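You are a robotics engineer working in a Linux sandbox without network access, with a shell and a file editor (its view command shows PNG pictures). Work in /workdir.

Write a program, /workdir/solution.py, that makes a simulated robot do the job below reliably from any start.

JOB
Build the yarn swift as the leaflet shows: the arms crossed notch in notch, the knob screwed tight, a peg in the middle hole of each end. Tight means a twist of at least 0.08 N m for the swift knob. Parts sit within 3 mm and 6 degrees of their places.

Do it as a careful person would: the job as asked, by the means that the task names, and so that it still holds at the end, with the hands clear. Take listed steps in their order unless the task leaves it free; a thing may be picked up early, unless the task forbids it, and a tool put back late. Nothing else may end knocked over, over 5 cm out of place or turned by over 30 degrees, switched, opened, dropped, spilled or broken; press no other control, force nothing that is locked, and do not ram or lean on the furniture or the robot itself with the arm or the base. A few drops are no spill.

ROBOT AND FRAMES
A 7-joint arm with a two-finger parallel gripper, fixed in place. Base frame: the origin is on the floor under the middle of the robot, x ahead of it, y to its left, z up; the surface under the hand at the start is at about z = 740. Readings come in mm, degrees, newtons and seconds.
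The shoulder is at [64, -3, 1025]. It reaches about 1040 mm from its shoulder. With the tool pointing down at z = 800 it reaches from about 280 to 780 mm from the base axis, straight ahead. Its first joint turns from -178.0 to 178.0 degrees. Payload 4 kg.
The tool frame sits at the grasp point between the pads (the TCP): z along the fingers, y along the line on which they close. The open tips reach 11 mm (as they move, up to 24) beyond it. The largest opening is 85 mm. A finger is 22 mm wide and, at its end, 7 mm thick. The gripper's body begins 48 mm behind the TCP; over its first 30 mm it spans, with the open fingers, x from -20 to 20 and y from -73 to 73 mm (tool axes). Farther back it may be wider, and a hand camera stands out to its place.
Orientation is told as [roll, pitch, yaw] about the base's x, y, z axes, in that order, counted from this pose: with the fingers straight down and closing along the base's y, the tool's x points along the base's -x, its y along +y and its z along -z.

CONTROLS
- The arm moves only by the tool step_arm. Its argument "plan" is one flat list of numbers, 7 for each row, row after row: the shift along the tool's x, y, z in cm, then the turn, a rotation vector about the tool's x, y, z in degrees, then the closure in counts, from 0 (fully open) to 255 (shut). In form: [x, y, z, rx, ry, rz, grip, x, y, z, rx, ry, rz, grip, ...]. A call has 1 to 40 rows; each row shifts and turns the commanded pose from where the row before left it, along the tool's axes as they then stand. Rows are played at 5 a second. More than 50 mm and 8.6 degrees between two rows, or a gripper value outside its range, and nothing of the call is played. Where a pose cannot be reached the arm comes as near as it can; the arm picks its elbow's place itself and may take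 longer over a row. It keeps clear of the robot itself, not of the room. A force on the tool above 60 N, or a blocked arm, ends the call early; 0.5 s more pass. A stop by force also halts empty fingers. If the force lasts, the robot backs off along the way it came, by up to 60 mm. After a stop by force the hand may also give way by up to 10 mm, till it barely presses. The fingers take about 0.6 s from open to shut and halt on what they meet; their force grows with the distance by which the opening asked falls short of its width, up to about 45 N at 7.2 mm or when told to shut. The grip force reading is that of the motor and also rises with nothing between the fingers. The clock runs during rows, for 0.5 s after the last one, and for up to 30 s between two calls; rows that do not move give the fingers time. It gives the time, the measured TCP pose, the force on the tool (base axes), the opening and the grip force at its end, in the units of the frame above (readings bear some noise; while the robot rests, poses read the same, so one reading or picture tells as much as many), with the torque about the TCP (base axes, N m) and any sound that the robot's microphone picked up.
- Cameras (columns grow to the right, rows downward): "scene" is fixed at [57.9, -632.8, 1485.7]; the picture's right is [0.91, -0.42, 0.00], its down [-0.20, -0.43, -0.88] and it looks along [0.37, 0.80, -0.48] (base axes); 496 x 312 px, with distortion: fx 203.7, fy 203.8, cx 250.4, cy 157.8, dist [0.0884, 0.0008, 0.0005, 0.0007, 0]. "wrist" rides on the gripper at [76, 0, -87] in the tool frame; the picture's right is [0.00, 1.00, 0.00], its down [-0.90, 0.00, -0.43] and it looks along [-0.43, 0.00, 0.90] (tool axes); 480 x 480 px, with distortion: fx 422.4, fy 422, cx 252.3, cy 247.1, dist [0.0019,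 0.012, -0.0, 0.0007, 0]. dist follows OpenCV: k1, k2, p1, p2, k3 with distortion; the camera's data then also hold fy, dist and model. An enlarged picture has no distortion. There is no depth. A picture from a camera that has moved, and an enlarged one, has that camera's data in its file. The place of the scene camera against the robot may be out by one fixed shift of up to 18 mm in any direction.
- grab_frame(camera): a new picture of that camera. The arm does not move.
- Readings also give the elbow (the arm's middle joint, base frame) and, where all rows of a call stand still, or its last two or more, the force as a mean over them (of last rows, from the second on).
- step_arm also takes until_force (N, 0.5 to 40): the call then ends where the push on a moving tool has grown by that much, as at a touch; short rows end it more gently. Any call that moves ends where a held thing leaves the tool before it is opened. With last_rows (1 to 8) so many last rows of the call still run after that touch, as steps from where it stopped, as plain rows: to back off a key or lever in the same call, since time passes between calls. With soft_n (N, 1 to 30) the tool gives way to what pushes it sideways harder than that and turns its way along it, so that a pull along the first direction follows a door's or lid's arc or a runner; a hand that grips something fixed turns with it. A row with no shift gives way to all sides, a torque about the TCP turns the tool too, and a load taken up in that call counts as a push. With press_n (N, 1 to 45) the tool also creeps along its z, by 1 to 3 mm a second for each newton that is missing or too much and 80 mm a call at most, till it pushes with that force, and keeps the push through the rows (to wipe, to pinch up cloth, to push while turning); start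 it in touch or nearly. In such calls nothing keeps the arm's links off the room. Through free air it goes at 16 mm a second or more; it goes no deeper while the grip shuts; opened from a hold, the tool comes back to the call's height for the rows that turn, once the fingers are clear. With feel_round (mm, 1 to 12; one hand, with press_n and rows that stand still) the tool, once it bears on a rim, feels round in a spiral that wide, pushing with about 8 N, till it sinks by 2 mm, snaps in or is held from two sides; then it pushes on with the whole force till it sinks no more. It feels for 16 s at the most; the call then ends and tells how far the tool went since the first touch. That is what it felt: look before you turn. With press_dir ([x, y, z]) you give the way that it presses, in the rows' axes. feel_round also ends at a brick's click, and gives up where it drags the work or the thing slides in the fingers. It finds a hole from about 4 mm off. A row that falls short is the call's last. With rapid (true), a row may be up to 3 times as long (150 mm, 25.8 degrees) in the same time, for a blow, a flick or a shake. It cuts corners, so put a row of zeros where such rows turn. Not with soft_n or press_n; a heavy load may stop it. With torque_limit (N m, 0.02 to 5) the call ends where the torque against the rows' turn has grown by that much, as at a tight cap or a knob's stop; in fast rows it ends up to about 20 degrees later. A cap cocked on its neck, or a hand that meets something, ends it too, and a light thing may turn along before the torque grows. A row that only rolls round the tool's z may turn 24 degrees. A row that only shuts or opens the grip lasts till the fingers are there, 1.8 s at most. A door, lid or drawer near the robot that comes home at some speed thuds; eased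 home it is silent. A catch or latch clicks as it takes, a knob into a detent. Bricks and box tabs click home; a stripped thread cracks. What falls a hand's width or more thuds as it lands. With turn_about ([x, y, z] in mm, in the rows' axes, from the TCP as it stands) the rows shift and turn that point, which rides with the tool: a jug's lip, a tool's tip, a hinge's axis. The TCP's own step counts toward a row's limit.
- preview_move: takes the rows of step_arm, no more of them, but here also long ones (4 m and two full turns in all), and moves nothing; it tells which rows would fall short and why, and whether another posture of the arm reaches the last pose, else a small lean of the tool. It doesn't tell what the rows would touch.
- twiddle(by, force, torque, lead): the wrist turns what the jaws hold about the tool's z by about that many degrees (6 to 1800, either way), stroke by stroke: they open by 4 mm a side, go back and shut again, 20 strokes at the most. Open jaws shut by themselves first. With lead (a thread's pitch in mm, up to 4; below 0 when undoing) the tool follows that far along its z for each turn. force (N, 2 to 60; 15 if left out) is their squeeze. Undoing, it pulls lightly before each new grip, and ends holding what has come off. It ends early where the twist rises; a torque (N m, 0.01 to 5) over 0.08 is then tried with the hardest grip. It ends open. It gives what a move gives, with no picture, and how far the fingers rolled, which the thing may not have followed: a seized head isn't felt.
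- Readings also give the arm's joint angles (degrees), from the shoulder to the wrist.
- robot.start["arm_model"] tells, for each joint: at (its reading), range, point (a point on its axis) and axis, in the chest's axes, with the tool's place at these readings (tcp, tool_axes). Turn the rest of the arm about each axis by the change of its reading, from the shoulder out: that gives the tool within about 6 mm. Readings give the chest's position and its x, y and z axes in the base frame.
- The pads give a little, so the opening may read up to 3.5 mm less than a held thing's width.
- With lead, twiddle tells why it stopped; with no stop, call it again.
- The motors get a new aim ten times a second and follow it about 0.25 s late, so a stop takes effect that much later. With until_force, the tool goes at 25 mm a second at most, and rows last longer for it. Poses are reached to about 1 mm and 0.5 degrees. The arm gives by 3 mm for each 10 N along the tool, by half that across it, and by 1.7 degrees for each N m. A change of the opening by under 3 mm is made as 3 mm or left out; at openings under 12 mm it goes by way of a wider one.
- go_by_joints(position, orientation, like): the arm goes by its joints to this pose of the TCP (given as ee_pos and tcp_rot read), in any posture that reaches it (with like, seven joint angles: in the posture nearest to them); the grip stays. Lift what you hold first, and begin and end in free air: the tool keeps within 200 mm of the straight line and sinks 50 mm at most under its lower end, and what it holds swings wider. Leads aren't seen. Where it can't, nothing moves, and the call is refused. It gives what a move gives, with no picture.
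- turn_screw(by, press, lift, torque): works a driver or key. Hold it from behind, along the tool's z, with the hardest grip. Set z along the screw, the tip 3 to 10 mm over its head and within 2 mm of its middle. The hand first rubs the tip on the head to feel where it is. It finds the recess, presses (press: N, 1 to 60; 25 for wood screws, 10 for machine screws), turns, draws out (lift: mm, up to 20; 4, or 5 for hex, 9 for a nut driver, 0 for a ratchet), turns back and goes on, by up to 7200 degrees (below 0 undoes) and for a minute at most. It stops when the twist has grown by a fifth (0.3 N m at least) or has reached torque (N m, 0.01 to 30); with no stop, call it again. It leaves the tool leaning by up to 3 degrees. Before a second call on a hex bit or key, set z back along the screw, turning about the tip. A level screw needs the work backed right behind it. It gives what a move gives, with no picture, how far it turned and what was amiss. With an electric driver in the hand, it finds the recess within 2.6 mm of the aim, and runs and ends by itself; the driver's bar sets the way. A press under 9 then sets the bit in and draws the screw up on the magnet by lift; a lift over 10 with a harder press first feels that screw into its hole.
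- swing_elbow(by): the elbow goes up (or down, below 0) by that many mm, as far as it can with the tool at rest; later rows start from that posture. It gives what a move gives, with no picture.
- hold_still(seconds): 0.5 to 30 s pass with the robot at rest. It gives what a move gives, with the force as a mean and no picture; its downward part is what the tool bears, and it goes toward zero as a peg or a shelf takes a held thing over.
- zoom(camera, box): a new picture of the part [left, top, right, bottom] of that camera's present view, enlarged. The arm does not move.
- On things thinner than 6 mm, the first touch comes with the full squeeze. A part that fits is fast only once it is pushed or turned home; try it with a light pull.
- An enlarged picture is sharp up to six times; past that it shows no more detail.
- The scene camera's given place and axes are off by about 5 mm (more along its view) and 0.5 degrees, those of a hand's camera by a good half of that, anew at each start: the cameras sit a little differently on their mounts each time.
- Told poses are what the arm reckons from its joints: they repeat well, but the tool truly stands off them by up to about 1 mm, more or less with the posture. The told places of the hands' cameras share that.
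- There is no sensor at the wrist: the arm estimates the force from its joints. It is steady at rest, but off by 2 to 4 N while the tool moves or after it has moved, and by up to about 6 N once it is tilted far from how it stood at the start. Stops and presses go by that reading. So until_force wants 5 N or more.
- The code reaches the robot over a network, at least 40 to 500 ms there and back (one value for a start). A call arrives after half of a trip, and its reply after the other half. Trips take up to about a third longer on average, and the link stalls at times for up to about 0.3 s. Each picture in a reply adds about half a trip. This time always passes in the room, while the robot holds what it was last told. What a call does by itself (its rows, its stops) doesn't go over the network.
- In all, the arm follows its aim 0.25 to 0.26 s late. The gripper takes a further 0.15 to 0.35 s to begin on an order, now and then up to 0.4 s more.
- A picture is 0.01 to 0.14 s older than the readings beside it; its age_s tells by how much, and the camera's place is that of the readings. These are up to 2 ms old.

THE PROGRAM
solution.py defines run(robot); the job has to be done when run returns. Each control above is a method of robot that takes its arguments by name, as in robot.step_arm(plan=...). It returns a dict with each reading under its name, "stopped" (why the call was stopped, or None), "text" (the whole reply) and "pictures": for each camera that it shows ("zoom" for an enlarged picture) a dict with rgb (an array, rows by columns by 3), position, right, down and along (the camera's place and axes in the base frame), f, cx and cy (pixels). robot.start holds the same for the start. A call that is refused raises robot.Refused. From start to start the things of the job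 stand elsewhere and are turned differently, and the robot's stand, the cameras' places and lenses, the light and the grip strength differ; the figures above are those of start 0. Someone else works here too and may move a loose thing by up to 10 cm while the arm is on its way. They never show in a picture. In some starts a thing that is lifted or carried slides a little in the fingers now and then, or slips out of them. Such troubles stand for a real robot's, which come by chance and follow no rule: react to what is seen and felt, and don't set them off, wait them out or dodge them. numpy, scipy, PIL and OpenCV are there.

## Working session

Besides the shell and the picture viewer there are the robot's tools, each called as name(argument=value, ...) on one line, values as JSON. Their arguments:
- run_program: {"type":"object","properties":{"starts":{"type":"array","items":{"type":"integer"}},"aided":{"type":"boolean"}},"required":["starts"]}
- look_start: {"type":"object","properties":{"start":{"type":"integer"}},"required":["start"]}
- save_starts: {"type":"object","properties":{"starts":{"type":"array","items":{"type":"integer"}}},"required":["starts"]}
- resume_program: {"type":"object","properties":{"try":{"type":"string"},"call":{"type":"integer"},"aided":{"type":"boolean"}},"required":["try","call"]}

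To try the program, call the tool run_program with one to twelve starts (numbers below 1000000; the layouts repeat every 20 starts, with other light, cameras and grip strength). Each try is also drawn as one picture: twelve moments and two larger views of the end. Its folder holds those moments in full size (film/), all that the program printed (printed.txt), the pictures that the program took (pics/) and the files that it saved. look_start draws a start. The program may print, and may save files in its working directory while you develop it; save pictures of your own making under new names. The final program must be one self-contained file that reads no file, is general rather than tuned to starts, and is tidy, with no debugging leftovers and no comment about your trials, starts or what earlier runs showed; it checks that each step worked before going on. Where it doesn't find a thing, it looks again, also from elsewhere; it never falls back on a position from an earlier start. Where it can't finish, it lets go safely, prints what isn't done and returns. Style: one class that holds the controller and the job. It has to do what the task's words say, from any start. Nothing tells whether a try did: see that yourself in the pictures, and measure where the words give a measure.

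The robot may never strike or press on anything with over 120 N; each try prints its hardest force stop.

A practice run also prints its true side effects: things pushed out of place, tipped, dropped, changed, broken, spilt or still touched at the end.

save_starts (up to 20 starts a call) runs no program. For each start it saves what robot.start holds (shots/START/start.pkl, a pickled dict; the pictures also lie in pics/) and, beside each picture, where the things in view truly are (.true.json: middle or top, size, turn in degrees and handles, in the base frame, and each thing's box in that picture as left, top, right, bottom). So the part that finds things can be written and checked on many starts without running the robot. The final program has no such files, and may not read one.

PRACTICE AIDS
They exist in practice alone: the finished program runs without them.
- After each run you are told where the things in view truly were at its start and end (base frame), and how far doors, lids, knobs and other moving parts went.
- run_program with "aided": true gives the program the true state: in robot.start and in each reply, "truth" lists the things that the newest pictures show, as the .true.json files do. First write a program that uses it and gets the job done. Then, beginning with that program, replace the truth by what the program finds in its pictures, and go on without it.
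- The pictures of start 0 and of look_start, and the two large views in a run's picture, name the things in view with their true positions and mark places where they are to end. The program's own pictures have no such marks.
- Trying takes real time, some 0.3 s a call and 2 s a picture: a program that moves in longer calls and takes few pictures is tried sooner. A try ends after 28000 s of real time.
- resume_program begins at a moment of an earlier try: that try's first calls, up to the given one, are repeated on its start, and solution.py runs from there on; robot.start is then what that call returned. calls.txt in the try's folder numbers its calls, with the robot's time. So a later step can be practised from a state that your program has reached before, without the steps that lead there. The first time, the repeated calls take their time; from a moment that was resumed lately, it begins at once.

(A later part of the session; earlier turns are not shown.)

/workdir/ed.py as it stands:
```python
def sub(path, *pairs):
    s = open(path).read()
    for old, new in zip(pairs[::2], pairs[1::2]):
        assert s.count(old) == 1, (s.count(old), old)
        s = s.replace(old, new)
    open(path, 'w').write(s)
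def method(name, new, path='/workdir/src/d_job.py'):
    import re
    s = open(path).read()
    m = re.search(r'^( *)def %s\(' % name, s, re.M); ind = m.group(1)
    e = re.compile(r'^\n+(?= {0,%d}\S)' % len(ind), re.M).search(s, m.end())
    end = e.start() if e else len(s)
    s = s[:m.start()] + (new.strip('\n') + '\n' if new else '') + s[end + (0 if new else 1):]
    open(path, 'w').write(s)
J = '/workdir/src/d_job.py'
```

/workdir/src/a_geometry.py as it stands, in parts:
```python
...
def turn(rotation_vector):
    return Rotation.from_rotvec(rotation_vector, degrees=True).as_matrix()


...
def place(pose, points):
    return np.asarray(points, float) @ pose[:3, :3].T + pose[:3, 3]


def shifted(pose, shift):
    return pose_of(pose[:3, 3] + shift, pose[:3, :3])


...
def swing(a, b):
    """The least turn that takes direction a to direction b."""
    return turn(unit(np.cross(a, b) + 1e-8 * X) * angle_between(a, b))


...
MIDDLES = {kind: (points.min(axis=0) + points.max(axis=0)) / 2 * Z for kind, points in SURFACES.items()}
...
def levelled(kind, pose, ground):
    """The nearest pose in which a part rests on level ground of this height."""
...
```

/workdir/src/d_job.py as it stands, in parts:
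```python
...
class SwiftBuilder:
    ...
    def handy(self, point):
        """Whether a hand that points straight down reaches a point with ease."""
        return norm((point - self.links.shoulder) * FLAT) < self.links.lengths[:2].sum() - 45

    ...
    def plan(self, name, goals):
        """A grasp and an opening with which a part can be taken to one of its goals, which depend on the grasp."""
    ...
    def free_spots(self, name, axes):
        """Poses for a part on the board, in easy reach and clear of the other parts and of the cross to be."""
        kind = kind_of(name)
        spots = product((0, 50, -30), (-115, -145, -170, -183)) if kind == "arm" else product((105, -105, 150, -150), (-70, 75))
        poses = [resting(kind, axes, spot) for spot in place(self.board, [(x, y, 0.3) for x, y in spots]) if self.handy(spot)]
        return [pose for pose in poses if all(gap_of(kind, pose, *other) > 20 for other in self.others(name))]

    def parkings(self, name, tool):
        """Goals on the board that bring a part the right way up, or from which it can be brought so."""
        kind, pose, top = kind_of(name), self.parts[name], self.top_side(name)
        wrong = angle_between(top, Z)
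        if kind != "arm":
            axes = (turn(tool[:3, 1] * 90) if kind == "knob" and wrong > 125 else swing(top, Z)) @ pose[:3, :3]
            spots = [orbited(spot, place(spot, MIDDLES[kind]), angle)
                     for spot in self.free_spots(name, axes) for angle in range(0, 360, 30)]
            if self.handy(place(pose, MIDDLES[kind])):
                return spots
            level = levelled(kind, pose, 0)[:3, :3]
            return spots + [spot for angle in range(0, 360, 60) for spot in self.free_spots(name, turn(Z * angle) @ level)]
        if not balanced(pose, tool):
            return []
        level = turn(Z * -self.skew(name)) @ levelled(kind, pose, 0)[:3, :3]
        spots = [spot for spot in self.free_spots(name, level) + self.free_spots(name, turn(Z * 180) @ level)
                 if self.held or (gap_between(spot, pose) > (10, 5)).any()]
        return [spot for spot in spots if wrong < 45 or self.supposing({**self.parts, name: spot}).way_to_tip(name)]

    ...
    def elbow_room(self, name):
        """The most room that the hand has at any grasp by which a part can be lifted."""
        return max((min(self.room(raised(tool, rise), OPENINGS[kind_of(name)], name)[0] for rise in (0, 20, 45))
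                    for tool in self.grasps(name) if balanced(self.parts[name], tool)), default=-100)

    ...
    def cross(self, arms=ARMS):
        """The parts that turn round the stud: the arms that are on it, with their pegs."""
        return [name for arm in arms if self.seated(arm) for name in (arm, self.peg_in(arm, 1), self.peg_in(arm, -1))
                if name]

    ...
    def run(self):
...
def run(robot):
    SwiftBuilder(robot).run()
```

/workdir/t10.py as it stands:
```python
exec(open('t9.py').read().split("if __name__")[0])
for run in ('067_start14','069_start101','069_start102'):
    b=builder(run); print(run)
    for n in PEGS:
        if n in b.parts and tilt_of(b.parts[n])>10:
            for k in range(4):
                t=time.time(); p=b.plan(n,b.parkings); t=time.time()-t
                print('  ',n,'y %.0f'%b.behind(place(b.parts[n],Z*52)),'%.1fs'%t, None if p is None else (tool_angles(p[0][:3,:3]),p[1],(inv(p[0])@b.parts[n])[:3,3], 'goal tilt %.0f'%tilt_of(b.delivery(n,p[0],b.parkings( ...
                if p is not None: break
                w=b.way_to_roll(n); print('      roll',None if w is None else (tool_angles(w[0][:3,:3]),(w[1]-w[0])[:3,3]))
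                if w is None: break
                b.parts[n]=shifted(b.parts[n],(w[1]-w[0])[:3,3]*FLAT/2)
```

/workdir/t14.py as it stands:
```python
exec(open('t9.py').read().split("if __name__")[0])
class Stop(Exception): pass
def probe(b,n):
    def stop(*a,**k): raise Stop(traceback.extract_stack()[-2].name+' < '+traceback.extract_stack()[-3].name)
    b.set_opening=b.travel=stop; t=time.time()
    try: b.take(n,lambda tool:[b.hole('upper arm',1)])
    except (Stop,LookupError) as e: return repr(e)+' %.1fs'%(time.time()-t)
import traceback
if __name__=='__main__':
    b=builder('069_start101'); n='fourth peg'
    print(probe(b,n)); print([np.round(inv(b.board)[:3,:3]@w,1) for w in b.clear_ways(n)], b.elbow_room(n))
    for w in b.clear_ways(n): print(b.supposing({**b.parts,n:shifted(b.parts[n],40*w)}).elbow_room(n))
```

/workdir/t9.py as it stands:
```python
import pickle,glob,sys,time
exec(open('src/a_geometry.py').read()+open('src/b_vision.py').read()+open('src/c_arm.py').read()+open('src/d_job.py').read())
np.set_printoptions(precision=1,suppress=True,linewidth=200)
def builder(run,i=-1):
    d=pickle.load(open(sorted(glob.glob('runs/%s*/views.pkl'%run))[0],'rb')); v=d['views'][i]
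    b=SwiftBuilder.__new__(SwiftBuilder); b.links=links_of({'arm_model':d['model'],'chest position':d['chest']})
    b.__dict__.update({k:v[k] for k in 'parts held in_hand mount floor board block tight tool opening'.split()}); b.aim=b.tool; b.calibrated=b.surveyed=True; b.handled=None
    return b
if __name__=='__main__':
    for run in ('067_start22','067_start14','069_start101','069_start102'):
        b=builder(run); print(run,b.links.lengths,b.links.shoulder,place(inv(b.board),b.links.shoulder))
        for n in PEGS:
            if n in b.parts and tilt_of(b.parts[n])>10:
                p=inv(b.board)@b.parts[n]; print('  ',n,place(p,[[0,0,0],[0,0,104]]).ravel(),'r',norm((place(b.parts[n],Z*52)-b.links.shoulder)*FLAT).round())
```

```bash
cd /workdir; cat > /tmp/e.py <<'E'
from ed import *
sub(J,'''            if self.handy(place(pose, MIDDLES[kind])):
                return spots
            level = levelled(kind, pose, 0)[:3, :3]
            return spots + [spot for angle in range(0, 360, 60) for spot in self.free_spots(name, turn(Z * angle) @ level)]
''','''            if kind == "knob" or wrong < (100 if self.handy(place(pose, MIDDLES[kind])) else 45):
                return spots
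            # A peg that is far off or head down is first laid flat, with the hand above it.
            level = min((swing(top, np.cross(way, tool[:3, 1])) for way in (Z, -Z)), key=lambda axes: axes[2] @ tool[:3, 2])
            return spots + [spot for angle in range(0, 360, 60)
                            for spot in self.free_spots(name, turn(Z * angle) @ level @ pose[:3, :3])]
''')
E
PYTHONPATH=. python /tmp/e.py; python t14.py; python t10.py | head -12; cat > /tmp/p.py <<'E'
exec(open('t14.py').read().rsplit("if __name__",1)[0])
import cProfile,pstats
b=builder('069_start102'); n='third peg'; b.parts[n]=shifted(b.parts[n],-14*b.board[:3,1])
cProfile.run('b.plan(n,b.parkings); b.elbow_room(n)','/tmp/pr'); pstats.Stats('/tmp/pr').sort_stats('cumtime').print_stats(16)
E
python /tmp/p.py | tail -22 | cut -c1-130
```

```text
LookupError("the fourth peg is out of the hand's reach") 76.1s
[array([0.9, 0.5, 0. ]), array([0.3, 1. , 0. ])] 1.1723481681782744
12.57027035479162
22.75058234364314
067_start14
   first peg y 123 0.3s (array([144.9,  15. ,   0. ]), 38.0, array([65. ,  0. , 37.7]), 'goal tilt 90')
   second peg y -121 0.2s (array([110.7,  50. ,  -9. ]), 38.0, array([42.8,  0. , 82.2]), 'goal tilt 0')
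   third peg y 111 0.2s (array([-12.9, -28. ,   0. ]), 38.0, array([-64.4,   0. ,  56.8]), 'goal tilt 90')
069_start101
   second peg y 174 3.5s (array([126.1,  -0. , -16. ]), 24.0, array([-76. ,   0. ,  22.1]), 'goal tilt 90')
   fourth peg y 34 8.5s None
      roll None
069_start102
   third peg y 186 1.1s None
      roll (array([-131.1,   22. ,    0. ]), array([-17.7, -20.3,  -5.2]))
   third peg y 172 2.8s None
   Ordered by: cumulative time
   List reduced from 210 to 16 due to restriction <16>

   ncalls  tottime  percall  cumtime  percall filename:lineno(function)
        1    0.000    0.000    3.104    3.104 {built-in method builtins.exec}
        1    0.000    0.000    3.103    3.103 <string>:1(<module>)
      335    0.088    0.000    2.568    0.008 <string>:905(room)
     2449    0.474    0.000    2.124    0.001 <string>:173(box_distance)
        1    0.000    0.000    1.746    1.746 <string>:1519(elbow_room)
 1038/828    0.001    0.000    1.564    0.002 {built-in method builtins.max}
  819/609    0.002    0.000    1.562    0.003 {built-in method builtins.min}
      280    0.002    0.000    1.561    0.006 <string>:1521(<genexpr>)
    26828    1.535    0.000    1.535    0.000 {method 'reduce' of 'numpy.ufunc' objects}
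        1    0.001    0.001    1.358    1.358 <string>:1274(plan)
      178    0.003    0.000    1.077    0.006 <string>:927(accessible)
      165    0.000    0.000    1.011    0.006 {built-in method builtins.all}
      236    0.001    0.000    0.987    0.004 <string>:931(<genexpr>)
      236    0.001    0.000    0.986    0.004 <string>:929(<genexpr>)
     3150    0.005    0.000    0.982    0.000 {method 'max' of 'numpy.ndarray' objects}
```

```bash
cd /workdir; ls; wc -l src/*.py; cat build.sh; awk 'length>120' src/*.py | wc -l
```

```text
an_fling.py
an_peg.py
an_peg2.py
an_peg3.py
an_r.py
an_servo.py
an_settle.py
an_z.py
base.py
build.sh
debug.py
dev.py
e1.py
ea.py
ed.py
es.sh
exp_carry.py
exp_drop.py
exp_rel.py
exp_rock.py
g1.py
g2.py
h_drop.py
h_loop.py
h_loop2.py
h_none.py
h_servo.py
h_tip.py
h_x.py
last.sh
lg.sh
log.txt
mkpegs.py
mkstate.py
mo.py
model.py
mont.py
pegs.pkl
pics
prof.py
runs
shots
solution.py
src
src_031
src_036
src_038
src_050
src_056
src_067
src_072
start0
state.py
t.py
t10.py
t11.py
t12.py
t13.py
t14.py
t2.py
t3.py
t4.py
t5.py
t6.py
t7.py
t8.py
t9.py
t_cal.py
t_det.py
t_z.py
t_z2.py
t_z3.py
t_z4.py
v
vis0.py
   323 src/a_geometry.py
   301 src/b_vision.py
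    63 src/c_arm.py
  1257 src/d_job.py
  1944 total
#!/bin/bash
# build.sh [final] | build.sh [hookfile]
cd /workdir
if [ "$1" = final ]; then cat src/[a-d]_*.py > solution.py; else cat src/[a-d]_*.py $1 debug.py > solution.py; fi
python -m pyflakes solution.py 2>/dev/null | head; python -c "import solution"
26
```

```bash
cd /workdir; cat src/a_geometry.py src/b_vision.py
```

```text
"""Build the yarn swift: lower arm, upper arm, knob, then a peg in each middle hole.

Lengths are in mm and angles in degrees. A pose is a 4 x 4 matrix. Parts are found by fitting the outlines of
their models to the pictures of the wrist camera, which is first calibrated on the parts themselves.
"""
from copy import copy
from itertools import combinations, product
from types import SimpleNamespace

import cv2
import numpy as np
from numpy.linalg import inv, norm
from scipy.ndimage import gaussian_filter1d
from scipy.optimize import least_squares
from scipy.spatial.transform import Rotation

X, Y, Z = np.eye(3)
FLAT = np.array([1.0, 1.0, 0.0])

# The bench. The board's frame lies under the foot, with x along the arms and y towards the leaflet.
TABLE, BOARD_THICKNESS = 740.0, 9.0
BOARD_EDGES = np.array([[-340.0, -205.0], [340.0, 135.0]])
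BLOCK_SIZE, BLOCK_HEIGHT, PEG_SPACINGS = np.array([110.0, 120.0]), 15.0, (60.0, 70.0)
# The leaflet leans back from somewhere between these distances. Both fingers fit round a peg in the lane before it.
LEAFLET_DISTANCES, LEAFLET_SLOPE, LANE = (188.0, 245.0), 0.42, 163.0

# An arm: origin in its middle, x along it, the notch towards +z. Boxes are (low corner, high corner).
ARM_LENGTH, ARM_WIDTH, ARM_HEIGHT, NOTCH = 400.0, 26.0, 18.0, 27.0
ARM_BOXES = np.array([[[-200, -13, -9], [-NOTCH / 2, 13, 9]],
                      [[-NOTCH / 2, -13, -9], [NOTCH / 2, 13, 0]],
                      [[NOTCH / 2, -13, -9], [200, 13, 9]]])
OPEN_HOLES, MIDDLE_HOLE = (-185.0, -115.0, 115.0, 185.0), 150.0
HOLE_RADIUS, BORE_RADIUS = 5.4, 4.5

# Turned parts: (radius, height) from the bottom of the axis to its top.
PROFILES = {
    "foot": np.array([(0, 0), (65, 0), (65, 10), (26, 22), (17, 36), (16, 40), (4, 40), (3.2, 72), (0, 72)]),
    "knob": np.array([(0, 0), (13, 0), (14.8, 1.8), (14.8, 18), (14, 21), (11, 24), (5, 26), (0, 26)]),
    "peg": np.array([(0, 0), (3.5, 0), (4.9, 2), (4.9, 14), (8.5, 14), (8.5, 17), (8, 20), (8, 88), (6.5, 92),
                     (6.5, 94), (9, 97), (9, 101), (6, 104), (0, 104)]),
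}
WASHER_RADIUS, WASHER_TOP, STUD_TOP = 16.0, 40.0, 72.0
PIN_LENGTH, PEG_LENGTH, PEG_RADIUS = 14.0, 104.0, 8.0
KNOB_HEIGHT, KNOB_SEAT, THREAD_PITCH = 26.0, 60.0, 1.25

ARMS = ("lower arm", "upper arm")
PEGS = ("first peg", "second peg", "third peg", "fourth peg")
HOLES = list(product(ARMS, (1, -1)))

# The openings with which the hand comes down on a part, and the heights along a turned part at which it may grip.
OPENINGS, TIGHT_OPENINGS = {"arm": 48.0, "knob": 50.0, "peg": 38.0}, {"arm": 31.0, "knob": 35.0, "peg": 24.0}
GRIP_HEIGHTS = {"knob": (13.0,), "peg": (72.0, 80.0, 58.0, 45.0, 32.0)}
WIDE_OPEN, HOVER, SLIDE = 85.0, 70.0, 40.0
# How far the hand may lean on a part that it fits, so that the camera sees the part's place.
WORKING_LEANS = {"arm": (-22, 22), "knob": (-2, 2), "peg": (8, 32)}
# To roll an arm over, the fingertips take it this deep, tilt it this far, and then open by this much.
TIPPING_BITE, TIPPING_TILT, TIPPING_SLACK = 13.0, 36.0, 3.0
# To roll a peg, the shut fingertips press this deep on it and move it this far at a time.
ROLLING_PRESS, ROLLING_STROKE = 1.5, 14.0
KNOB_TORQUE, SKEW_LIMIT = 0.18, 3.0
# A peg that rubs on the stud's side of its hole wedges, so it is aimed a little outward; the slack is how far it may
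# miss that aim along the arm. It goes down in steps, and is let go just before its collar would press on the arm.
PEG_OUTSET, PEG_SLACK, PEG_STEP, PEG_DEPTH = 0.12, 0.13, 2.0, 13.5
# How far a hole may sink before its peg counts as rubbing, and how far the arms can turn against each other.
TIP_LIMIT, NOTCH_PLAY = 1.0, 2.0

# How each part's colour stands out, as weights on log red, green and blue.
TINTS = {"arm": (1, 0, -1), "foot": (-1, 1, 0), "knob": (0.5, -1, 0.5), "peg": (1, -0.8, -0.2)}
# What marks an edge: weights on the step in the part's colour, in brightness and in anything.
RIMS = {"arm": (1, 0, 0.3), "foot": (1, 0, 0.3), "knob": (1, 0, 0.5), "peg": (0.5, 0, 0.7)}
HOLE, BRIGHTER, CREASE = (0.3, 1, 0.2), (0, 1, 0), (0, 0, 1)
# The share of its outline that a picture must bear out for a part to be worth a closer look, there, or beyond doubt.
FAIR_FIT, GOOD_FIT, SURE_FIT = 0.35, 0.58, 0.8


# ---------------------------------------------------------------- poses

def unit(vectors):
    return vectors / np.maximum(norm(vectors, axis=-1, keepdims=True), 1e-9)


def turn(rotation_vector):
    return Rotation.from_rotvec(rotation_vector, degrees=True).as_matrix()


def turn_of(axes):
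    return Rotation.from_matrix(axes).as_rotvec(degrees=True)


def kind_of(name):
    return name.split()[-1]


def pose_of(position=(0, 0, 0), axes=np.eye(3)):
    pose = np.eye(4)
    pose[:3, :3], pose[:3, 3] = axes, position
    return pose


def place(pose, points):
    return np.asarray(points, float) @ pose[:3, :3].T + pose[:3, 3]


def shifted(pose, shift):
    return pose_of(pose[:3, 3] + shift, pose[:3, :3])


def nudged(pose, step):
    """The pose shifted by step[:3] and turned about its own origin by step[3:], both in the outer axes."""
    return pose_of(pose[:3, 3] + step[:3], turn(step[3:]) @ pose[:3, :3])


def difference(pose, reference):
    """The step that nudges the reference onto the pose."""
    return np.r_[pose[:3, 3] - reference[:3, 3], turn_of(pose[:3, :3] @ reference[:3, :3].T)]


def wrap(angle):
    return (angle + 180) % 360 - 180


def heading(vector):
    return np.degrees(np.arctan2(vector[1], vector[0]))


def direction(angle):
    return turn(Z * angle) @ X


def angle_between(a, b):
    return np.degrees(np.arctan2(norm(np.cross(a, b)), a @ b))


def swing(a, b):
    """The least turn that takes direction a to direction b."""
    return turn(unit(np.cross(a, b) + 1e-8 * X) * angle_between(a, b))


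def tool_axes(yaw, lean=0.0, roll=0.0):
    """Tool axes; a positive lean swings the fingers towards the camera's side."""
    return Rotation.from_euler("ZXY", [yaw, roll, lean], degrees=True).as_matrix() @ np.diag([-1, 1, -1])


def tool_angles(axes):
    yaw, roll, lean = Rotation.from_matrix(axes @ np.diag([-1, 1, -1])).as_euler("ZXY", degrees=True)
    return np.array([yaw, lean, roll])


# ---------------------------------------------------------------- solids

def fingertip_reach(opening):
    """How far the tips stand beyond the TCP; the fingers swing on 57 mm links."""
    return 24 - 57 + np.sqrt(57 ** 2 - (opening / 2 - 5) ** 2)


def hand_boxes(opening):
    """Fingers, links, body and camera in the tool frame."""
    half, tip = opening / 2, fingertip_reach(opening)
    finger = np.array([[[-11, half, tip - 38], [11, half + 8, tip]],
                       [[-8, half + 6, tip - 55], [8, half + 15, tip - 13]],
                       [[-14, half + 3, tip - 58], [14, half + 24, tip - 34]],
                       [[-20, half / 2 + 12, -80], [20, half / 2 + 52, tip - 50]]])
    other = np.sort(finger * [1, -1, 1], axis=1)
    body = [[[-20, -45, -80], [20, 45, -48]], [[-42, -48, -310], [42, 48, -78]]]
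    camera = [[[40, -35, -130], [102, 35, -86]]]
    return np.concatenate([finger, other, body, camera])


def box_corners(boxes):
    return np.array([corner for box in boxes for corner in product(*box.T)], float)


def box_distance(boxes, points):
    """Signed distance of points from a set of boxes."""
    out = np.abs(points[..., None, :] - boxes.mean(axis=1)) - np.ptp(boxes, axis=1) / 2
    return (norm(np.maximum(out, 0), axis=-1) + np.minimum(out.max(axis=-1), 0)).min(axis=-1)


def distance(kind, points):
    """Signed distance, roughly, of points in a part's frame from that part."""
    if kind == "arm":
        return box_distance(ARM_BOXES, points)
    radii, heights = PROFILES[kind][1:-1].T
    sideways = norm(points[..., :2], axis=-1) - np.interp(points[..., 2], heights, radii)
    return np.maximum(sideways, np.abs(points[..., 2] - heights[-1] / 2) - heights[-1] / 2)


def spaced(start, end, step):
    """Evenly spaced points between two points, the ends left out."""
    count = max(1, round(norm(np.subtract(end, start)) / step))
    return start + (np.arange(count)[:, None] + 0.5) / count * np.subtract(end, start)


def ring(count):
    angles = 2 * np.pi * (np.arange(count) + 0.5) / count
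    return np.c_[np.cos(angles), np.sin(angles), np.zeros(count)]


def box_points(boxes, step):
    return np.array([point for low, high in boxes for point in product(
        *[np.linspace(a, b, 2 + int((b - a) / step)) for a, b in zip(low, high)])])


def surface(kind):
    """Points that cover a part, in its frame."""
    if kind == "arm":
        return box_points(ARM_BOXES, 8)
    profile = PROFILES[kind]
    steps = np.concatenate([profile[1:-1]] + [spaced(a, b, 7) for a, b in zip(profile, profile[1:])])
    return np.concatenate([ring(8 + int(radius)) * radius + Z * height for radius, height in steps])


SURFACES = {kind: surface(kind) for kind in TINTS}
MIDDLES = {kind: (points.min(axis=0) + points.max(axis=0)) / 2 * Z for kind, points in SURFACES.items()}


def resting(kind, axes, point):
    """A part in this turn, with its middle over a point and its lowest place at the point's height."""
    depth = ((SURFACES[kind] - MIDDLES[kind]) @ axes[2]).min()
    return pose_of(point - Z * depth - axes @ MIDDLES[kind], axes)


def tilt_of(pose):
    return angle_between(pose[:3, 2], Z)


def lookalikes(kind, pose, roll=90):
    """A pose, and the others in which the part has much the same outline."""
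    middle = pose_of(MIDDLES[kind])
    angles = range(0, 360, {"foot": 360, "arm": roll}.get(kind, 180))
    return [pose @ middle @ pose_of(axes=turn(X * angle)) @ inv(middle) for angle in angles]


def levelled(kind, pose, ground):
    """The nearest pose in which a part rests on level ground of this height."""
    axis = pose[:3, 2]
    axes = swing(axis, Z * np.sign(axis[2]) if abs(axis[2]) > 0.7 else axis * FLAT) @ pose[:3, :3]
    if kind == "arm":
        axes = swing(axes[:, 0], axes[:, 0] * FLAT) @ axes
    return resting(kind, axes, place(pose, MIDDLES[kind]) * FLAT + Z * ground)


def gap_of(kind, pose, other_kind, other):
    """Roughly how far apart two parts are."""
    return distance(kind, place(inv(pose) @ other, SURFACES[other_kind])).min()


# ---------------------------------------------------------------- outlines

def edge_set(points, tangents, outwards, mark, weight=1.0):
    """Rows of point, tangent, outward direction, edge mark and weight."""
    columns = np.broadcast_arrays(points, tangents, outwards, np.array(mark))
    return np.c_[np.hstack(columns), np.full(len(points), weight)]


def circle_edges(centre, radius, count, mark, outward=1):
    spokes = ring(count)
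    return edge_set(centre + radius * spokes, np.cross(Z, spokes), outward * spokes, mark)


def arm_outline(eye):
    """The edges of an arm that show from a viewpoint in its frame."""
    edges = []
    for index, box in enumerate(ARM_BOXES):
        for along, first, second in ((0, 1, 2), (1, 0, 2), (2, 0, 1)):
            if index == 1 and along != 0:
                continue
            for i, j in product((0, 1), repeat=2):
                ends = box.copy()
                ends[:, first], ends[:, second] = box[i, first], box[j, second]
                normals = np.eye(3)[[first, second]] * [[2 * i - 1], [2 * j - 1]]
                facing = normals @ (eye - ends[0])
                if facing[0] * facing[1] < 0:
                    points = spaced(ends[0], ends[1], 6 if along == 0 else 3)
                    in_notch = along != 0 and abs(ends[0, 0]) < NOTCH
                    if in_notch and ends[:, 2].min() < 0:
                        continue
                    edges.append(edge_set(points, np.eye(3)[along], normals.sum(axis=0),
                                          CREASE if in_notch else RIMS["arm"], 0.5 if facing.max() > -facing.min() else 0.15))
    if abs(eye[2]) > 0.3 * abs(eye[1]) + ARM_HEIGHT:
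        face = np.sign(eye[2]) * ARM_HEIGHT / 2
        edges += [circle_edges(np.array([s, 0, face]), HOLE_RADIUS, 24, HOLE, -1) for s in OPEN_HOLES]
        edges.append(circle_edges(Z * min(face, 0), BORE_RADIUS, 24, HOLE, -1))
    return np.concatenate(edges)


def turned_outline(kind, eye):
    """The silhouette of a turned part, and its sharpest creases, from a viewpoint in its frame."""
    profile = PROFILES[kind]
    slopes = unit(np.diff(profile, axis=0))
    normals = np.c_[slopes[:, 1], -slopes[:, 0]]
    edges = [circle_edges(Z * (WASHER_TOP - 0.5), WASHER_RADIUS, 100, BRIGHTER)] if kind == "foot" else []
    for k in range(1, len(profile) - 1):
        (radius, height), before, after = profile[k], normals[k - 1], normals[k]
        if before[0] * after[1] - before[1] * after[0] <= 0:
            continue
        spokes = ring(int(24 + 2 * radius))
        points = radius * spokes + Z * height
        faces = [spokes * normal[0] + Z * normal[1] for normal in (before, after)]
        front = [((eye - points) * face).sum(axis=1) > 0 for face in faces]
        parts = points, np.cross(Z, spokes), faces[0] + faces[1]
        if k == len(profile) - 2 and kind != "knob" and front[1].all():
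            edges.append(edge_set(*parts, CREASE))
        elif kind != "foot" or radius == profile[:, 0].max():
            edges.append(edge_set(*parts, RIMS[kind], 0.3 if kind == "foot" else 1)[front[0] != front[1]])
    for start, end, slope, normal in zip(profile, profile[1:], slopes, normals):
        if normal[0] < 0.1 or kind == "foot" or norm(eye[:2]) < 1:
            continue
        cosine = (start[0] - normal[1] / normal[0] * (eye[2] - start[1])) / norm(eye[:2])
        if abs(cosine) < 1:
            steps = spaced(start, end, 2.5)
            for side in (-1, 1):
                spoke = direction(heading(eye) + side * np.degrees(np.arccos(cosine)))
                edges.append(edge_set(steps[:, :1] * spoke + steps[:, 1:] * Z, slope[0] * spoke + slope[1] * Z,
                                      normal[0] * spoke + normal[1] * Z, RIMS[kind]))
    return np.concatenate(edges)


def outline(kind, eye):
    """Edges as rows of edge_set, without those that the part itself hides."""
    edges = arm_outline(eye) if kind == "arm" else turned_outline(kind, eye)
    rays = edges[:, None, :3] + unit(eye - edges[:, None, :3]) * np.geomspace(2, 100, 20)[:, None]
    return edges[distance(kind, rays).min(axis=1) > -0.2]


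# ---------------------------------------------------------------- pictures

def told_mount(picture, tool):
    """The camera's pose in the tool frame, as the robot tells it."""
    left, _, right = np.linalg.svd(np.array([picture["right"], picture["down"], picture["along"]]).T)
    return inv(tool) @ pose_of(picture["position"], left @ right)


def make_view(picture, tool, opening, mount):
    return SimpleNamespace(rgb=np.float32(picture["rgb"]), tool=tool, camera=tool @ mount, hand=hand_boxes(opening),
                           focal=np.array([picture["f"], picture.get("fy", picture["f"])]),
                           centre=np.array([picture["cx"], picture["cy"]]), dist=picture.get("dist", np.zeros(5)))
< truncated lines 338-371 >
...     first, second = (boxes[:, 0] - eye) / ways, (boxes[:, 1] - eye) / ways
    enter, leave = np.minimum(first, second).max(axis=-1), np.maximum(first, second).min(axis=-1)
    return ((enter < leave) & (enter > 0.05) & (enter < 1)).any(axis=1)


def hidden(view, points, others=()):
    """Which points lie behind the hand or behind other parts, given as (kind, pose)."""
    behind = behind_boxes(view, points, view.tool, view.hand)
    for kind, pose in others:
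        if kind == "arm":
            behind |= behind_boxes(view, points, pose, ARM_BOXES + [[-1], [1]] * FLAT)
            continue
        eye, ends = place(inv(pose), view.camera[:3, 3]), place(inv(pose), points)
        ways = unit(eye - ends)
        nearest = ((Z * PROFILES[kind][-1, 1] / 2 - ends) * ways).sum(axis=1)
        lengths = np.maximum(nearest[:, None] + np.linspace(-1, 1, 25) * PROFILES[kind].max() * 0.6, 3)
        behind |= distance(kind, ends[:, None] + ways[:, None] * lengths[..., None]).min(axis=1) < 1
    return behind


# ---------------------------------------------------------------- fitting outlines

def match_edges(view, kind, pose, reach, others=()):
    """Search across the part's expected outline, up to reach mm to each side, for its edges in the picture."""
    edges = outline(kind, place(inv(pose), view.camera[:3, 3]))
    points = place(pose, edges[:, :3])
    pixels = project(view, points)
    seen = in_picture(view, pixels, 4) & ~hidden(view, points, others)
    if seen.sum() < 6:
        return None
    edges, points, pixels = edges[seen], points[seen], pixels[seen]
    along = unit(project(view, points + 0.1 * edges[:, 3:6] @ pose[:3, :3].T) - pixels)
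    across = along[:, ::-1] * [1, -1]
    outward = project(view, points + 0.1 * edges[:, 6:9] @ pose[:3, :3].T) - pixels
    across *= np.where((outward * across).sum(axis=1, keepdims=True) < 0, -1, 1)
    scale = view.focal[0] / norm(points - view.camera[:3, 3], axis=1)
    span = max(2.5, reach * np.median(scale))
    blur = max(0.9, span / 7)
    offsets = np.arange(-round((span + 3 * blur) / blur * 2), round((span + 3 * blur) / blur * 2) + 1) * blur / 2
    line = pixels[:, None] + offsets[:, None] * across[:, None]
    colours = np.mean([sample(view.rgb, line + side * along[:, None]) for side in (-1.2, 0, 1.2)], axis=0)
    # Blur spreads bright over dark, except in linear light; so steps in brightness are placed there.
    gamma = 1 + 1.2 * edges[:, 10, None, None]
    colours = (np.maximum(colours, 0) + 15) ** gamma
    step = -7 * gaussian_filter1d(colours, 2, axis=1, order=1) / colours.mean(axis=1, keepdims=True) / gamma
    strength = (edges[:, 9:10] * (step @ TINTS[kind]) + edges[:, 10:11] * step.mean(axis=2)
                + edges[:, 11:12] * norm(step, axis=2) / np.sqrt(3))
    middle, low, high = strength[:, 1:-1], strength[:, :-2], strength[:, 2:]
    peaks = np.where((middle >= low) & (middle > high), middle, 0) * np.maximum(
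        0, 1 - (offsets[1:-1] / (1.3 * span)) ** 2)
    pick = np.arange(len(peaks)), peaks.argmax(axis=1)
    fraction = (high - low)[pick] / np.maximum(2 * (2 * middle - low - high)[pick], 1e-6)
    offset = offsets[1:-1][pick[1]] + np.clip(fraction, -1, 1) * blur / 2
    return SimpleNamespace(view=view, local=edges[:, :3], found=pixels + offset[:, None] * across, across=across,
                           scale=scale, weight=edges[:, 12], clarity=np.clip((peaks[pick] - 0.03) / 0.12, 0, 1))


def misfit(match, pose, camera=None):
    """How far, in mm, the matched edges lie from those of the part in this pose."""
    error = project(match.view, place(pose, match.local), camera) - match.found
    return (error * match.across).sum(axis=1) / match.scale


def fit(views, kind, guess, spread, reach, others=(), frame=None):
    """Fit a part to pictures. The spread is that of the guess: shifts and turns in a frame, by default at the part.

    Gives the pose, the share of the outline in view that the pictures bear out, and the amount in view.
    """
    frame, pose, lever = pose_of(guess[:3, 3]) if frame is None else frame, guess, np.eye(6)
    lever[:3, 3:] = np.radians(np.cross(np.eye(3), frame[:3, 3] - guess[:3, 3])).T
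    prior = np.kron(np.eye(2), frame[:3, :3].T) @ lever / np.array(spread, float)[:, None]
    reaches = [reach * 0.6 ** k for k in range(8) if reach * 0.6 ** k > 1.0] + [1.0, 0.8]
    for reach in reaches:
        matches = [match for match in (match_edges(view, kind, pose, reach, others) for view in views) if match]
        if not matches:
            return SimpleNamespace(pose=guess, score=0.0, amount=0.0, matches=[])
        errors = np.concatenate([misfit(match, pose) for match in matches])
        slopes = np.array([np.concatenate([misfit(match, nudged(pose, 0.05 * step)) for match in matches]) - errors
                           for step in np.eye(6)]).T / 0.05
        pixel = np.concatenate([1 / match.scale for match in matches])
        weight = np.concatenate([match.weight for match in matches])
        clarity = np.concatenate([match.clarity for match in matches])
        noise = np.maximum(0.25 * reach, 0.6 * pixel)
        step, offset = np.zeros(6), difference(pose, guess)
        for softness in (3, 2, 1.4, 1, 1, 1):
            trust = weight * clarity / (1 + ((errors + slopes @ step) / (softness * noise)) ** 2) ** 2 / (2 * noise) ** 2
            step = -np.linalg.solve(slopes.T @ (trust[:, None] * slopes) + prior.T @ prior,
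                                    slopes.T @ (trust * errors) + prior.T @ prior @ offset)
        pose = nudged(pose, step)
    agreement = clarity * np.exp(-((errors + slopes @ step) / np.maximum(0.6, 1.6 * pixel)) ** 2)
    return SimpleNamespace(pose=pose, score=weight @ agreement / weight.sum(), amount=weight.sum(), matches=matches)


def calibrate(sightings, mount, floor):
    """The camera's pose in the tool frame and the height of the board, from level parts seen in several turns of the hand.

    Each sighting is (number of the part, its pose, matched edges).
    """
    numbers = sorted({number for number, _, _ in sightings})
    poses = {number: pose for number, pose, _ in sightings}

    def errors(values):
        moved = {number: nudged(poses[number], [x, y, values[6], 0, 0, spin])
                 for number, (x, y, spin) in zip(numbers, values[7:].reshape(-1, 3))}
        misfits = [misfit(match, moved[number], match.view.tool @ nudged(mount, values[:6]))
                   * np.sqrt(match.weight) * match.clarity for number, _, match in sightings]
        return np.concatenate(misfits)

    def residuals(values):
        soft = 0.3 * np.arcsinh(errors(values) / 0.3)
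        level = floor + values[6] - TABLE - BOARD_THICKNESS
        return np.r_[soft, values[:3] / 3, values[3:6] / 0.4, level / 1.0, values[7:] / 30]

    values = least_squares(residuals, np.zeros(7 + 3 * len(numbers)), max_nfev=20).x
    return nudged(mount, values[:6]), floor + values[6]


# ---------------------------------------------------------------- searching whole pictures

def overhead(view, centre, size, step, angle=0.0, others=()):
    """The picture as a map of the level plane through centre: log colours, where they are seen, and the places."""
    ticks = np.arange(-size / 2, size / 2, step)
    grid = centre + ticks[None, :, None] * direction(angle) + ticks[:, None, None] * direction(angle + 90)
    pixels = project(view, grid)
    coarse = grid[::4, ::4]
    covered = hidden(view, coarse.reshape(-1, 3), others).reshape(coarse.shape[:2])
    covered = cv2.resize(cv2.dilate(np.uint8(covered), np.ones((3, 3))), grid.shape[:2], interpolation=cv2.INTER_NEAREST)
    colours = np.log(np.maximum(sample(cv2.GaussianBlur(view.rgb, (0, 0), 0.7), pixels), 0) + 15)
    return colours, np.float32(in_picture(view, pixels, 2) & (covered == 0)), grid


def local_mean(field, seen, mask):
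    """The mean of the seen part of a field under a mask, at each place; nan where too little is seen."""
    kernel = np.float32(mask / mask.sum())
    share = cv2.filter2D(seen, -1, kernel, borderType=cv2.BORDER_CONSTANT)
    total = cv2.filter2D(np.float32(field * seen), -1, kernel, borderType=cv2.BORDER_CONSTANT)
    return np.where(share > 0.6, total / np.maximum(share, 0.6), np.nan)


def peaks(scores, least, count, apart):
    """The highest places of a map, at least so many cells apart, as indices."""
    scores, found = np.nan_to_num(scores, nan=-1.0), []
    while len(found) < count and scores.max() >= least:
        row, column = np.unravel_index(scores.argmax(), scores.shape)
        found.append((row, column))
        scores[max(0, row - apart):row + apart + 1, max(0, column - apart):column + apart + 1] = -1
    return found


def gaze_point(view, height):
    origin, along = view.camera[:3, 3], view.camera[:3, 2]
    return origin + along * (height - origin[2]) / along[2]


def field_of(view, height):
    """The middle and width of what a picture shows of a level plane."""
    centre = gaze_point(view, height)
    return centre, 1.5 * norm(centre - view.camera[:3, 3])


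def find_blobs(view, kind, height, radius, least, others=()):
    """Middles of round patches of a part's colour."""
    step = radius / 10
    colours, seen, grid = overhead(view, *field_of(view, height), step, others=others)
    field = colours @ TINTS[kind]
    ranges = np.hypot(*np.mgrid[-16:17, -16:17])
    scores = local_mean(field, seen, ranges < 9) - local_mean(field, seen, (ranges > 12) & (ranges < 16))
    return [grid[peak] for peak in peaks(scores, least, 3, 20)]


def find_bars(view, kind, height, length, width, least, others=()):
    """Middles and headings of straight bars of a part's colour, the clearest first."""
    step = width / 8
    colours, seen, grid = overhead(view, *field_of(view, height), step, others=others)
    layers = np.float32(np.dstack([np.clip(colours @ TINTS[kind] - np.median((colours @ TINTS[kind])[seen > 0]),
                                           -0.1, 0.5) * seen, seen]))
    cells, size = round(length / step), len(grid)
    found = []
    for angle in np.arange(0, 180, np.degrees(0.5 * width / length)):
        warp = cv2.getRotationMatrix2D((size / 2, size / 2), angle, 1)
        turned = cv2.warpAffine(layers, warp, (size, size))

        def mean(long, wide, down=0, right=0):
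            sums = np.roll(cv2.blur(turned, (long, wide), borderType=cv2.BORDER_CONSTANT), (down, right), (0, 1))
            return np.where(sums[..., 1] > 0.5, sums[..., 0] / np.maximum(sums[..., 1], 0.5), np.nan)

        ends = np.fmax(mean(5, 7, right=cells // 2 + 4), mean(5, 7, right=-cells // 2 - 4))
        scores = mean(cells, 7) - np.fmax(mean(cells, 3, 7), mean(cells, 3, -7)) - 0.15 * np.nan_to_num(ends)
        for row, column in peaks(scores, least, 5, 8):
            x, y = cv2.invertAffineTransform(warp) @ [column, row, 1]
            found.append((scores[row, column], grid[0, 0] + step * np.array([x, y, 0]), angle))
    bars = []
    for _, middle, angle in sorted(found, key=lambda bar: -bar[0]):
        if all(abs((middle - other) @ direction(way + 90)) > width or abs((middle - other) @ direction(way)) > length
               or abs(wrap(2 * (angle - way))) > 40 for other, way in bars):
            bars.append((middle, angle))
    return bars[:4]


def find_heads(views, centre, size):
    """Places where the round heads of standing pegs show in all the views; centre is at the height of their tops."""
    step = 0.6
    rows, columns = np.mgrid[-20:21, -20:21] * step
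    doubled = 2 * np.arctan2(rows, columns)
    scores = []
    for view, (radius, depth) in product(views, ((6, 0), (9, 4))):
        colours, seen, grid = overhead(view, centre - Z * depth, size, step)
        gx, gy = (cv2.Sobel(cv2.GaussianBlur(colours, (0, 0), 1), -1, *order, scale=1 / 8) for order in ((1, 0), (0, 1)))
        limit = seen / ((gx * gx + gy * gy).sum(axis=2) + 0.03 ** 2)
        band = np.exp(-((np.hypot(rows, columns) - radius) / 0.8) ** 2)
        scores.append(sum(cv2.filter2D(np.float32(field.sum(axis=2) * limit), -1, band * wave / band.sum())
                          for field, wave in ((gx * gx - gy * gy, np.cos(doubled)), (2 * gx * gy, np.sin(doubled)))))
    return [grid[peak] * FLAT + Z * centre[2] for peak in peaks(np.mean(scores, axis=0), 0.15, 6, 30)]


def find_rod(views, centre, others):
    """The pose of the rod of a peg's size and colour that stands out most near a point, the known pegs aside.

    The search is by breeding: the best rods so far are scattered anew, and less widely each time.
    """
    fields = [np.float32(cv2.GaussianBlur(np.log(view.rgb + 15), (0, 0), 2.5) @ TINTS["peg"]) for view in views]
    for (view, field), pose in product(zip(views, fields), [pose for kind, pose in others if kind == "peg"]):
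        ends = np.int32(project(view, place(pose, [Z * 6, Z * (PEG_LENGTH - 6)]))).tolist()
        cv2.line(field, *ends, float(np.median(field)), int(19 * view.focal[0] / norm(centre - view.camera[:3, 3])))
    stations, weights = np.array([-60, *np.linspace(-45, 45, 9), 60]), np.array([-1] + [1] * 9 + [-1])
    chance, middles, axes = np.random.default_rng(0), centre[None], np.zeros((1, 3))
    for spread in 22 * 0.7 ** np.arange(10):
        parents = chance.integers(len(middles), size=3000)
        middles = middles[parents] + chance.normal(0, spread, (3000, 3))
        axes = unit(axes[parents] + chance.normal(0, spread / 45, (3000, 3)))
        spines, scores = middles[:, None] + stations[:, None] * axes[:, None], 0
        for view, field in zip(views, fields):
            side = unit(np.cross(axes, middles - view.camera[:3, 3]))[:, None]
            left, *inner, right = (sample(field, project(view, spines + offset * side)) for offset in (-12, -4, 4, 12))
            scores += np.clip(np.mean(inner, axis=0) - np.maximum(left, right), -0.02, 0.25) @ weights
        best = np.argsort(-scores)[:40]
        middles, axes = middles[best], axes[best]
    return pose_of(middles[0] - axes[0] * PEG_LENGTH / 2, swing(Z, axes[0]))


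def find_tumbled_peg(views, centre, others):
    """The pose of a peg that lies or leans anyhow near a point: the best of many fits, each begun near the best so far."""
    chance, middle = np.random.default_rng(0), pose_of(MIDDLES["peg"])
    pose, score = find_rod(views, centre, others), 0
    for attempt in range(60):
        step = chance.normal(0, (2, 2, 2, 4, 4, 4))
        step[:3] += chance.normal(0, 9) * views[attempt % 2].camera[:3, 2] + chance.normal(0, 4) * pose[:3, 2]
        guess = lookalikes("peg", nudged(pose @ middle, step * (attempt > 1)) @ inv(middle))[attempt % 3 == 1]
        found = fit(views, "peg", guess, np.full(6, 6), 5, others)
        if found.score > score and found.amount > 140:
            pose, score = found.pose, found.score
        if score > SURE_FIT or score < FAIR_FIT + attempt / 300 and attempt > 10:
            break
    return pose
```

```bash
cd /workdir; sed -n 322,323p src/a_geometry.py; sed -n 1,50p src/b_vision.py; cat src/c_arm.py
```

```text
    rays = edges[:, None, :3] + unit(eye - edges[:, None, :3]) * np.geomspace(2, 100, 20)[:, None]
    return edges[distance(kind, rays).min(axis=1) > -0.2]


# ---------------------------------------------------------------- pictures

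def told_mount(picture, tool):
    """The camera's pose in the tool frame, as the robot tells it."""
    left, _, right = np.linalg.svd(np.array([picture["right"], picture["down"], picture["along"]]).T)
    return inv(tool) @ pose_of(picture["position"], left @ right)


def make_view(picture, tool, opening, mount):
    return SimpleNamespace(rgb=np.float32(picture["rgb"]), tool=tool, camera=tool @ mount, hand=hand_boxes(opening),
                           focal=np.array([picture["f"], picture.get("fy", picture["f"])]),
                           centre=np.array([picture["cx"], picture["cy"]]), dist=picture.get("dist", np.zeros(5)))


def project(view, points, camera=None):
    local = place(inv(view.camera if camera is None else camera), points)
    x, y = np.moveaxis(np.clip(local[..., :2] / np.maximum(local[..., 2:], 1), -2, 2), -1, 0)
    k1, k2, p1, p2, k3 = view.dist
    r2 = x * x + y * y
    bulge = 1 + r2 * (k1 + r2 * (k2 + r2 * k3))
    return view.centre + view.focal * np.stack([x * bulge + 2 * p1 * x * y + p2 * (r2 + 2 * x * x),
                                                y * bulge + 2 * p2 * x * y + p1 * (r2 + 2 * y * y)], axis=-1)


def sample(image, pixels):
    return cv2.remap(image, np.float32(pixels), None, cv2.INTER_CUBIC, borderMode=cv2.BORDER_REPLICATE)


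def in_picture(view, pixels, margin):
    return ((pixels >= margin) & (pixels <= np.array(view.rgb.shape[1::-1]) - 1 - margin)).all(axis=-1)


def box_round(view, point, width):
    """The square part of a picture that shows so many mm round a point."""
    size = np.array(view.rgb.shape[1::-1])
    half = np.clip(view.focal[0] * width / 2 / norm(point - view.camera[:3, 3]), size.min() / 12, size.min() / 2.5)
    middle = np.clip(project(view, point), half, size - half)
    return np.int32(np.r_[middle - half, middle + half]).tolist()


def behind_boxes(view, points, pose, boxes):
    """Which lines of sight to these points pass through one of the boxes."""
    eye, ends = place(inv(pose), view.camera[:3, 3]), place(inv(pose), points)
    ways = (ends - eye)[:, None]
    with np.errstate(divide="ignore", invalid="ignore"):
        first, second = (boxes[:, 0] - eye) / ways, (boxes[:, 1] - eye) / ways
    enter, leave = np.minimum(first, second).max(axis=-1), np.maximum(first, second).min(axis=-1)
    return ((enter < leave) & (enter > 0.05) & (enter < 1)).any(axis=1)


# ---------------------------------------------------------------- the robot's arm

def links_of(start):
    """The shoulder's place, the lengths of the links, and joint ranges that keep off stretched postures."""
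    model = start["arm_model"]
    points = np.array(model["point"] + [model["tcp"]]) + start["chest position"]
    low, high = np.array(model["range"]).T
    low[3], low[5] = 14, 6
    return SimpleNamespace(shoulder=np.r_[points[0, :2], points[1, 2]], low=low, high=high,
                           lengths=norm(points[[3, 5, 7]] - points[[1, 3, 5]], axis=1))


def posture(links, tool):
    """The joint angles, with the elbow straight up, that reach a pose; None where there are none."""
    (upper, fore, hand), along = links.lengths, tool[:3, 2]
    wrist = tool[:3, 3] - hand * along - links.shoulder
    cosine = (wrist @ wrist - upper ** 2 - fore ** 2) / (2 * upper * fore)
    if abs(cosine) > 1:
        return None
    elbow = np.arccos(cosine)
    lift = np.arccos(wrist[2] / norm(wrist)) - np.arctan2(fore * np.sin(elbow), upper + fore * cosine)
    outward = unit(wrist * FLAT)
    forearm, sideways = outward * np.sin(lift + elbow) + Z * np.cos(lift + elbow), np.cross(Z, outward)
    twist = np.arctan2(-along @ sideways, along @ np.cross(sideways, forearm))
    hinge = sideways * np.cos(twist) + np.cross(sideways, forearm) * np.sin(twist)
    roll = np.arctan2(np.cross(hinge, tool[:3, 1]) @ along, -hinge @ tool[:3, 1])
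    joints = np.degrees([np.arctan2(wrist[1], wrist[0]), lift, 0, elbow, twist,
                         np.arccos(np.clip(forearm @ along, -1, 1)), roll])
    return joints if ((joints > links.low) & (joints < links.high)).all() else None


def strain(links, tool):
    """How awkward a pose is for the arm: infinite at or near the limits of its joints."""
    joints = posture(links, tool)
    margin = -1 if joints is None else min((joints - links.low).min(), (links.high - joints).min())
    return np.inf if margin < 8 else 30 / margin + abs(joints[4]) / 60 + abs(joints[6]) / 90


def passable(links, poses):
    """Whether the arm can follow these poses without a jump in any joint."""
    joints = [posture(links, pose) for pose in poses]
    return all(angles is not None for angles in joints) and np.abs(np.diff(joints, axis=0)).max() < 50


def line(start, end, step, long_way=False):
    """Poses along a straight move, at most step mm apart, from the start to the end."""
    first = tool_angles(start[:3, :3])
    change, shift = wrap(tool_angles(end[:3, :3]) - first), end[:3, 3] - start[:3, 3]
    change[0] -= long_way * np.copysign(360, change[0])
    count = 1 + int(max(norm(shift) / step, np.abs(change).sum() / np.clip(step / 4, 1, 8)))
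    return [pose_of(start[:3, 3] + share * shift, tool_axes(*first + share * change))
            for share in np.linspace(0, 1, count + 1)]


def raised(pose, rise):
    return shifted(pose, Z * rise)


def gap_between(pose, other):
    """The distance and the angle between two poses."""
    return norm(difference(pose, other).reshape(2, 3), axis=1)
```

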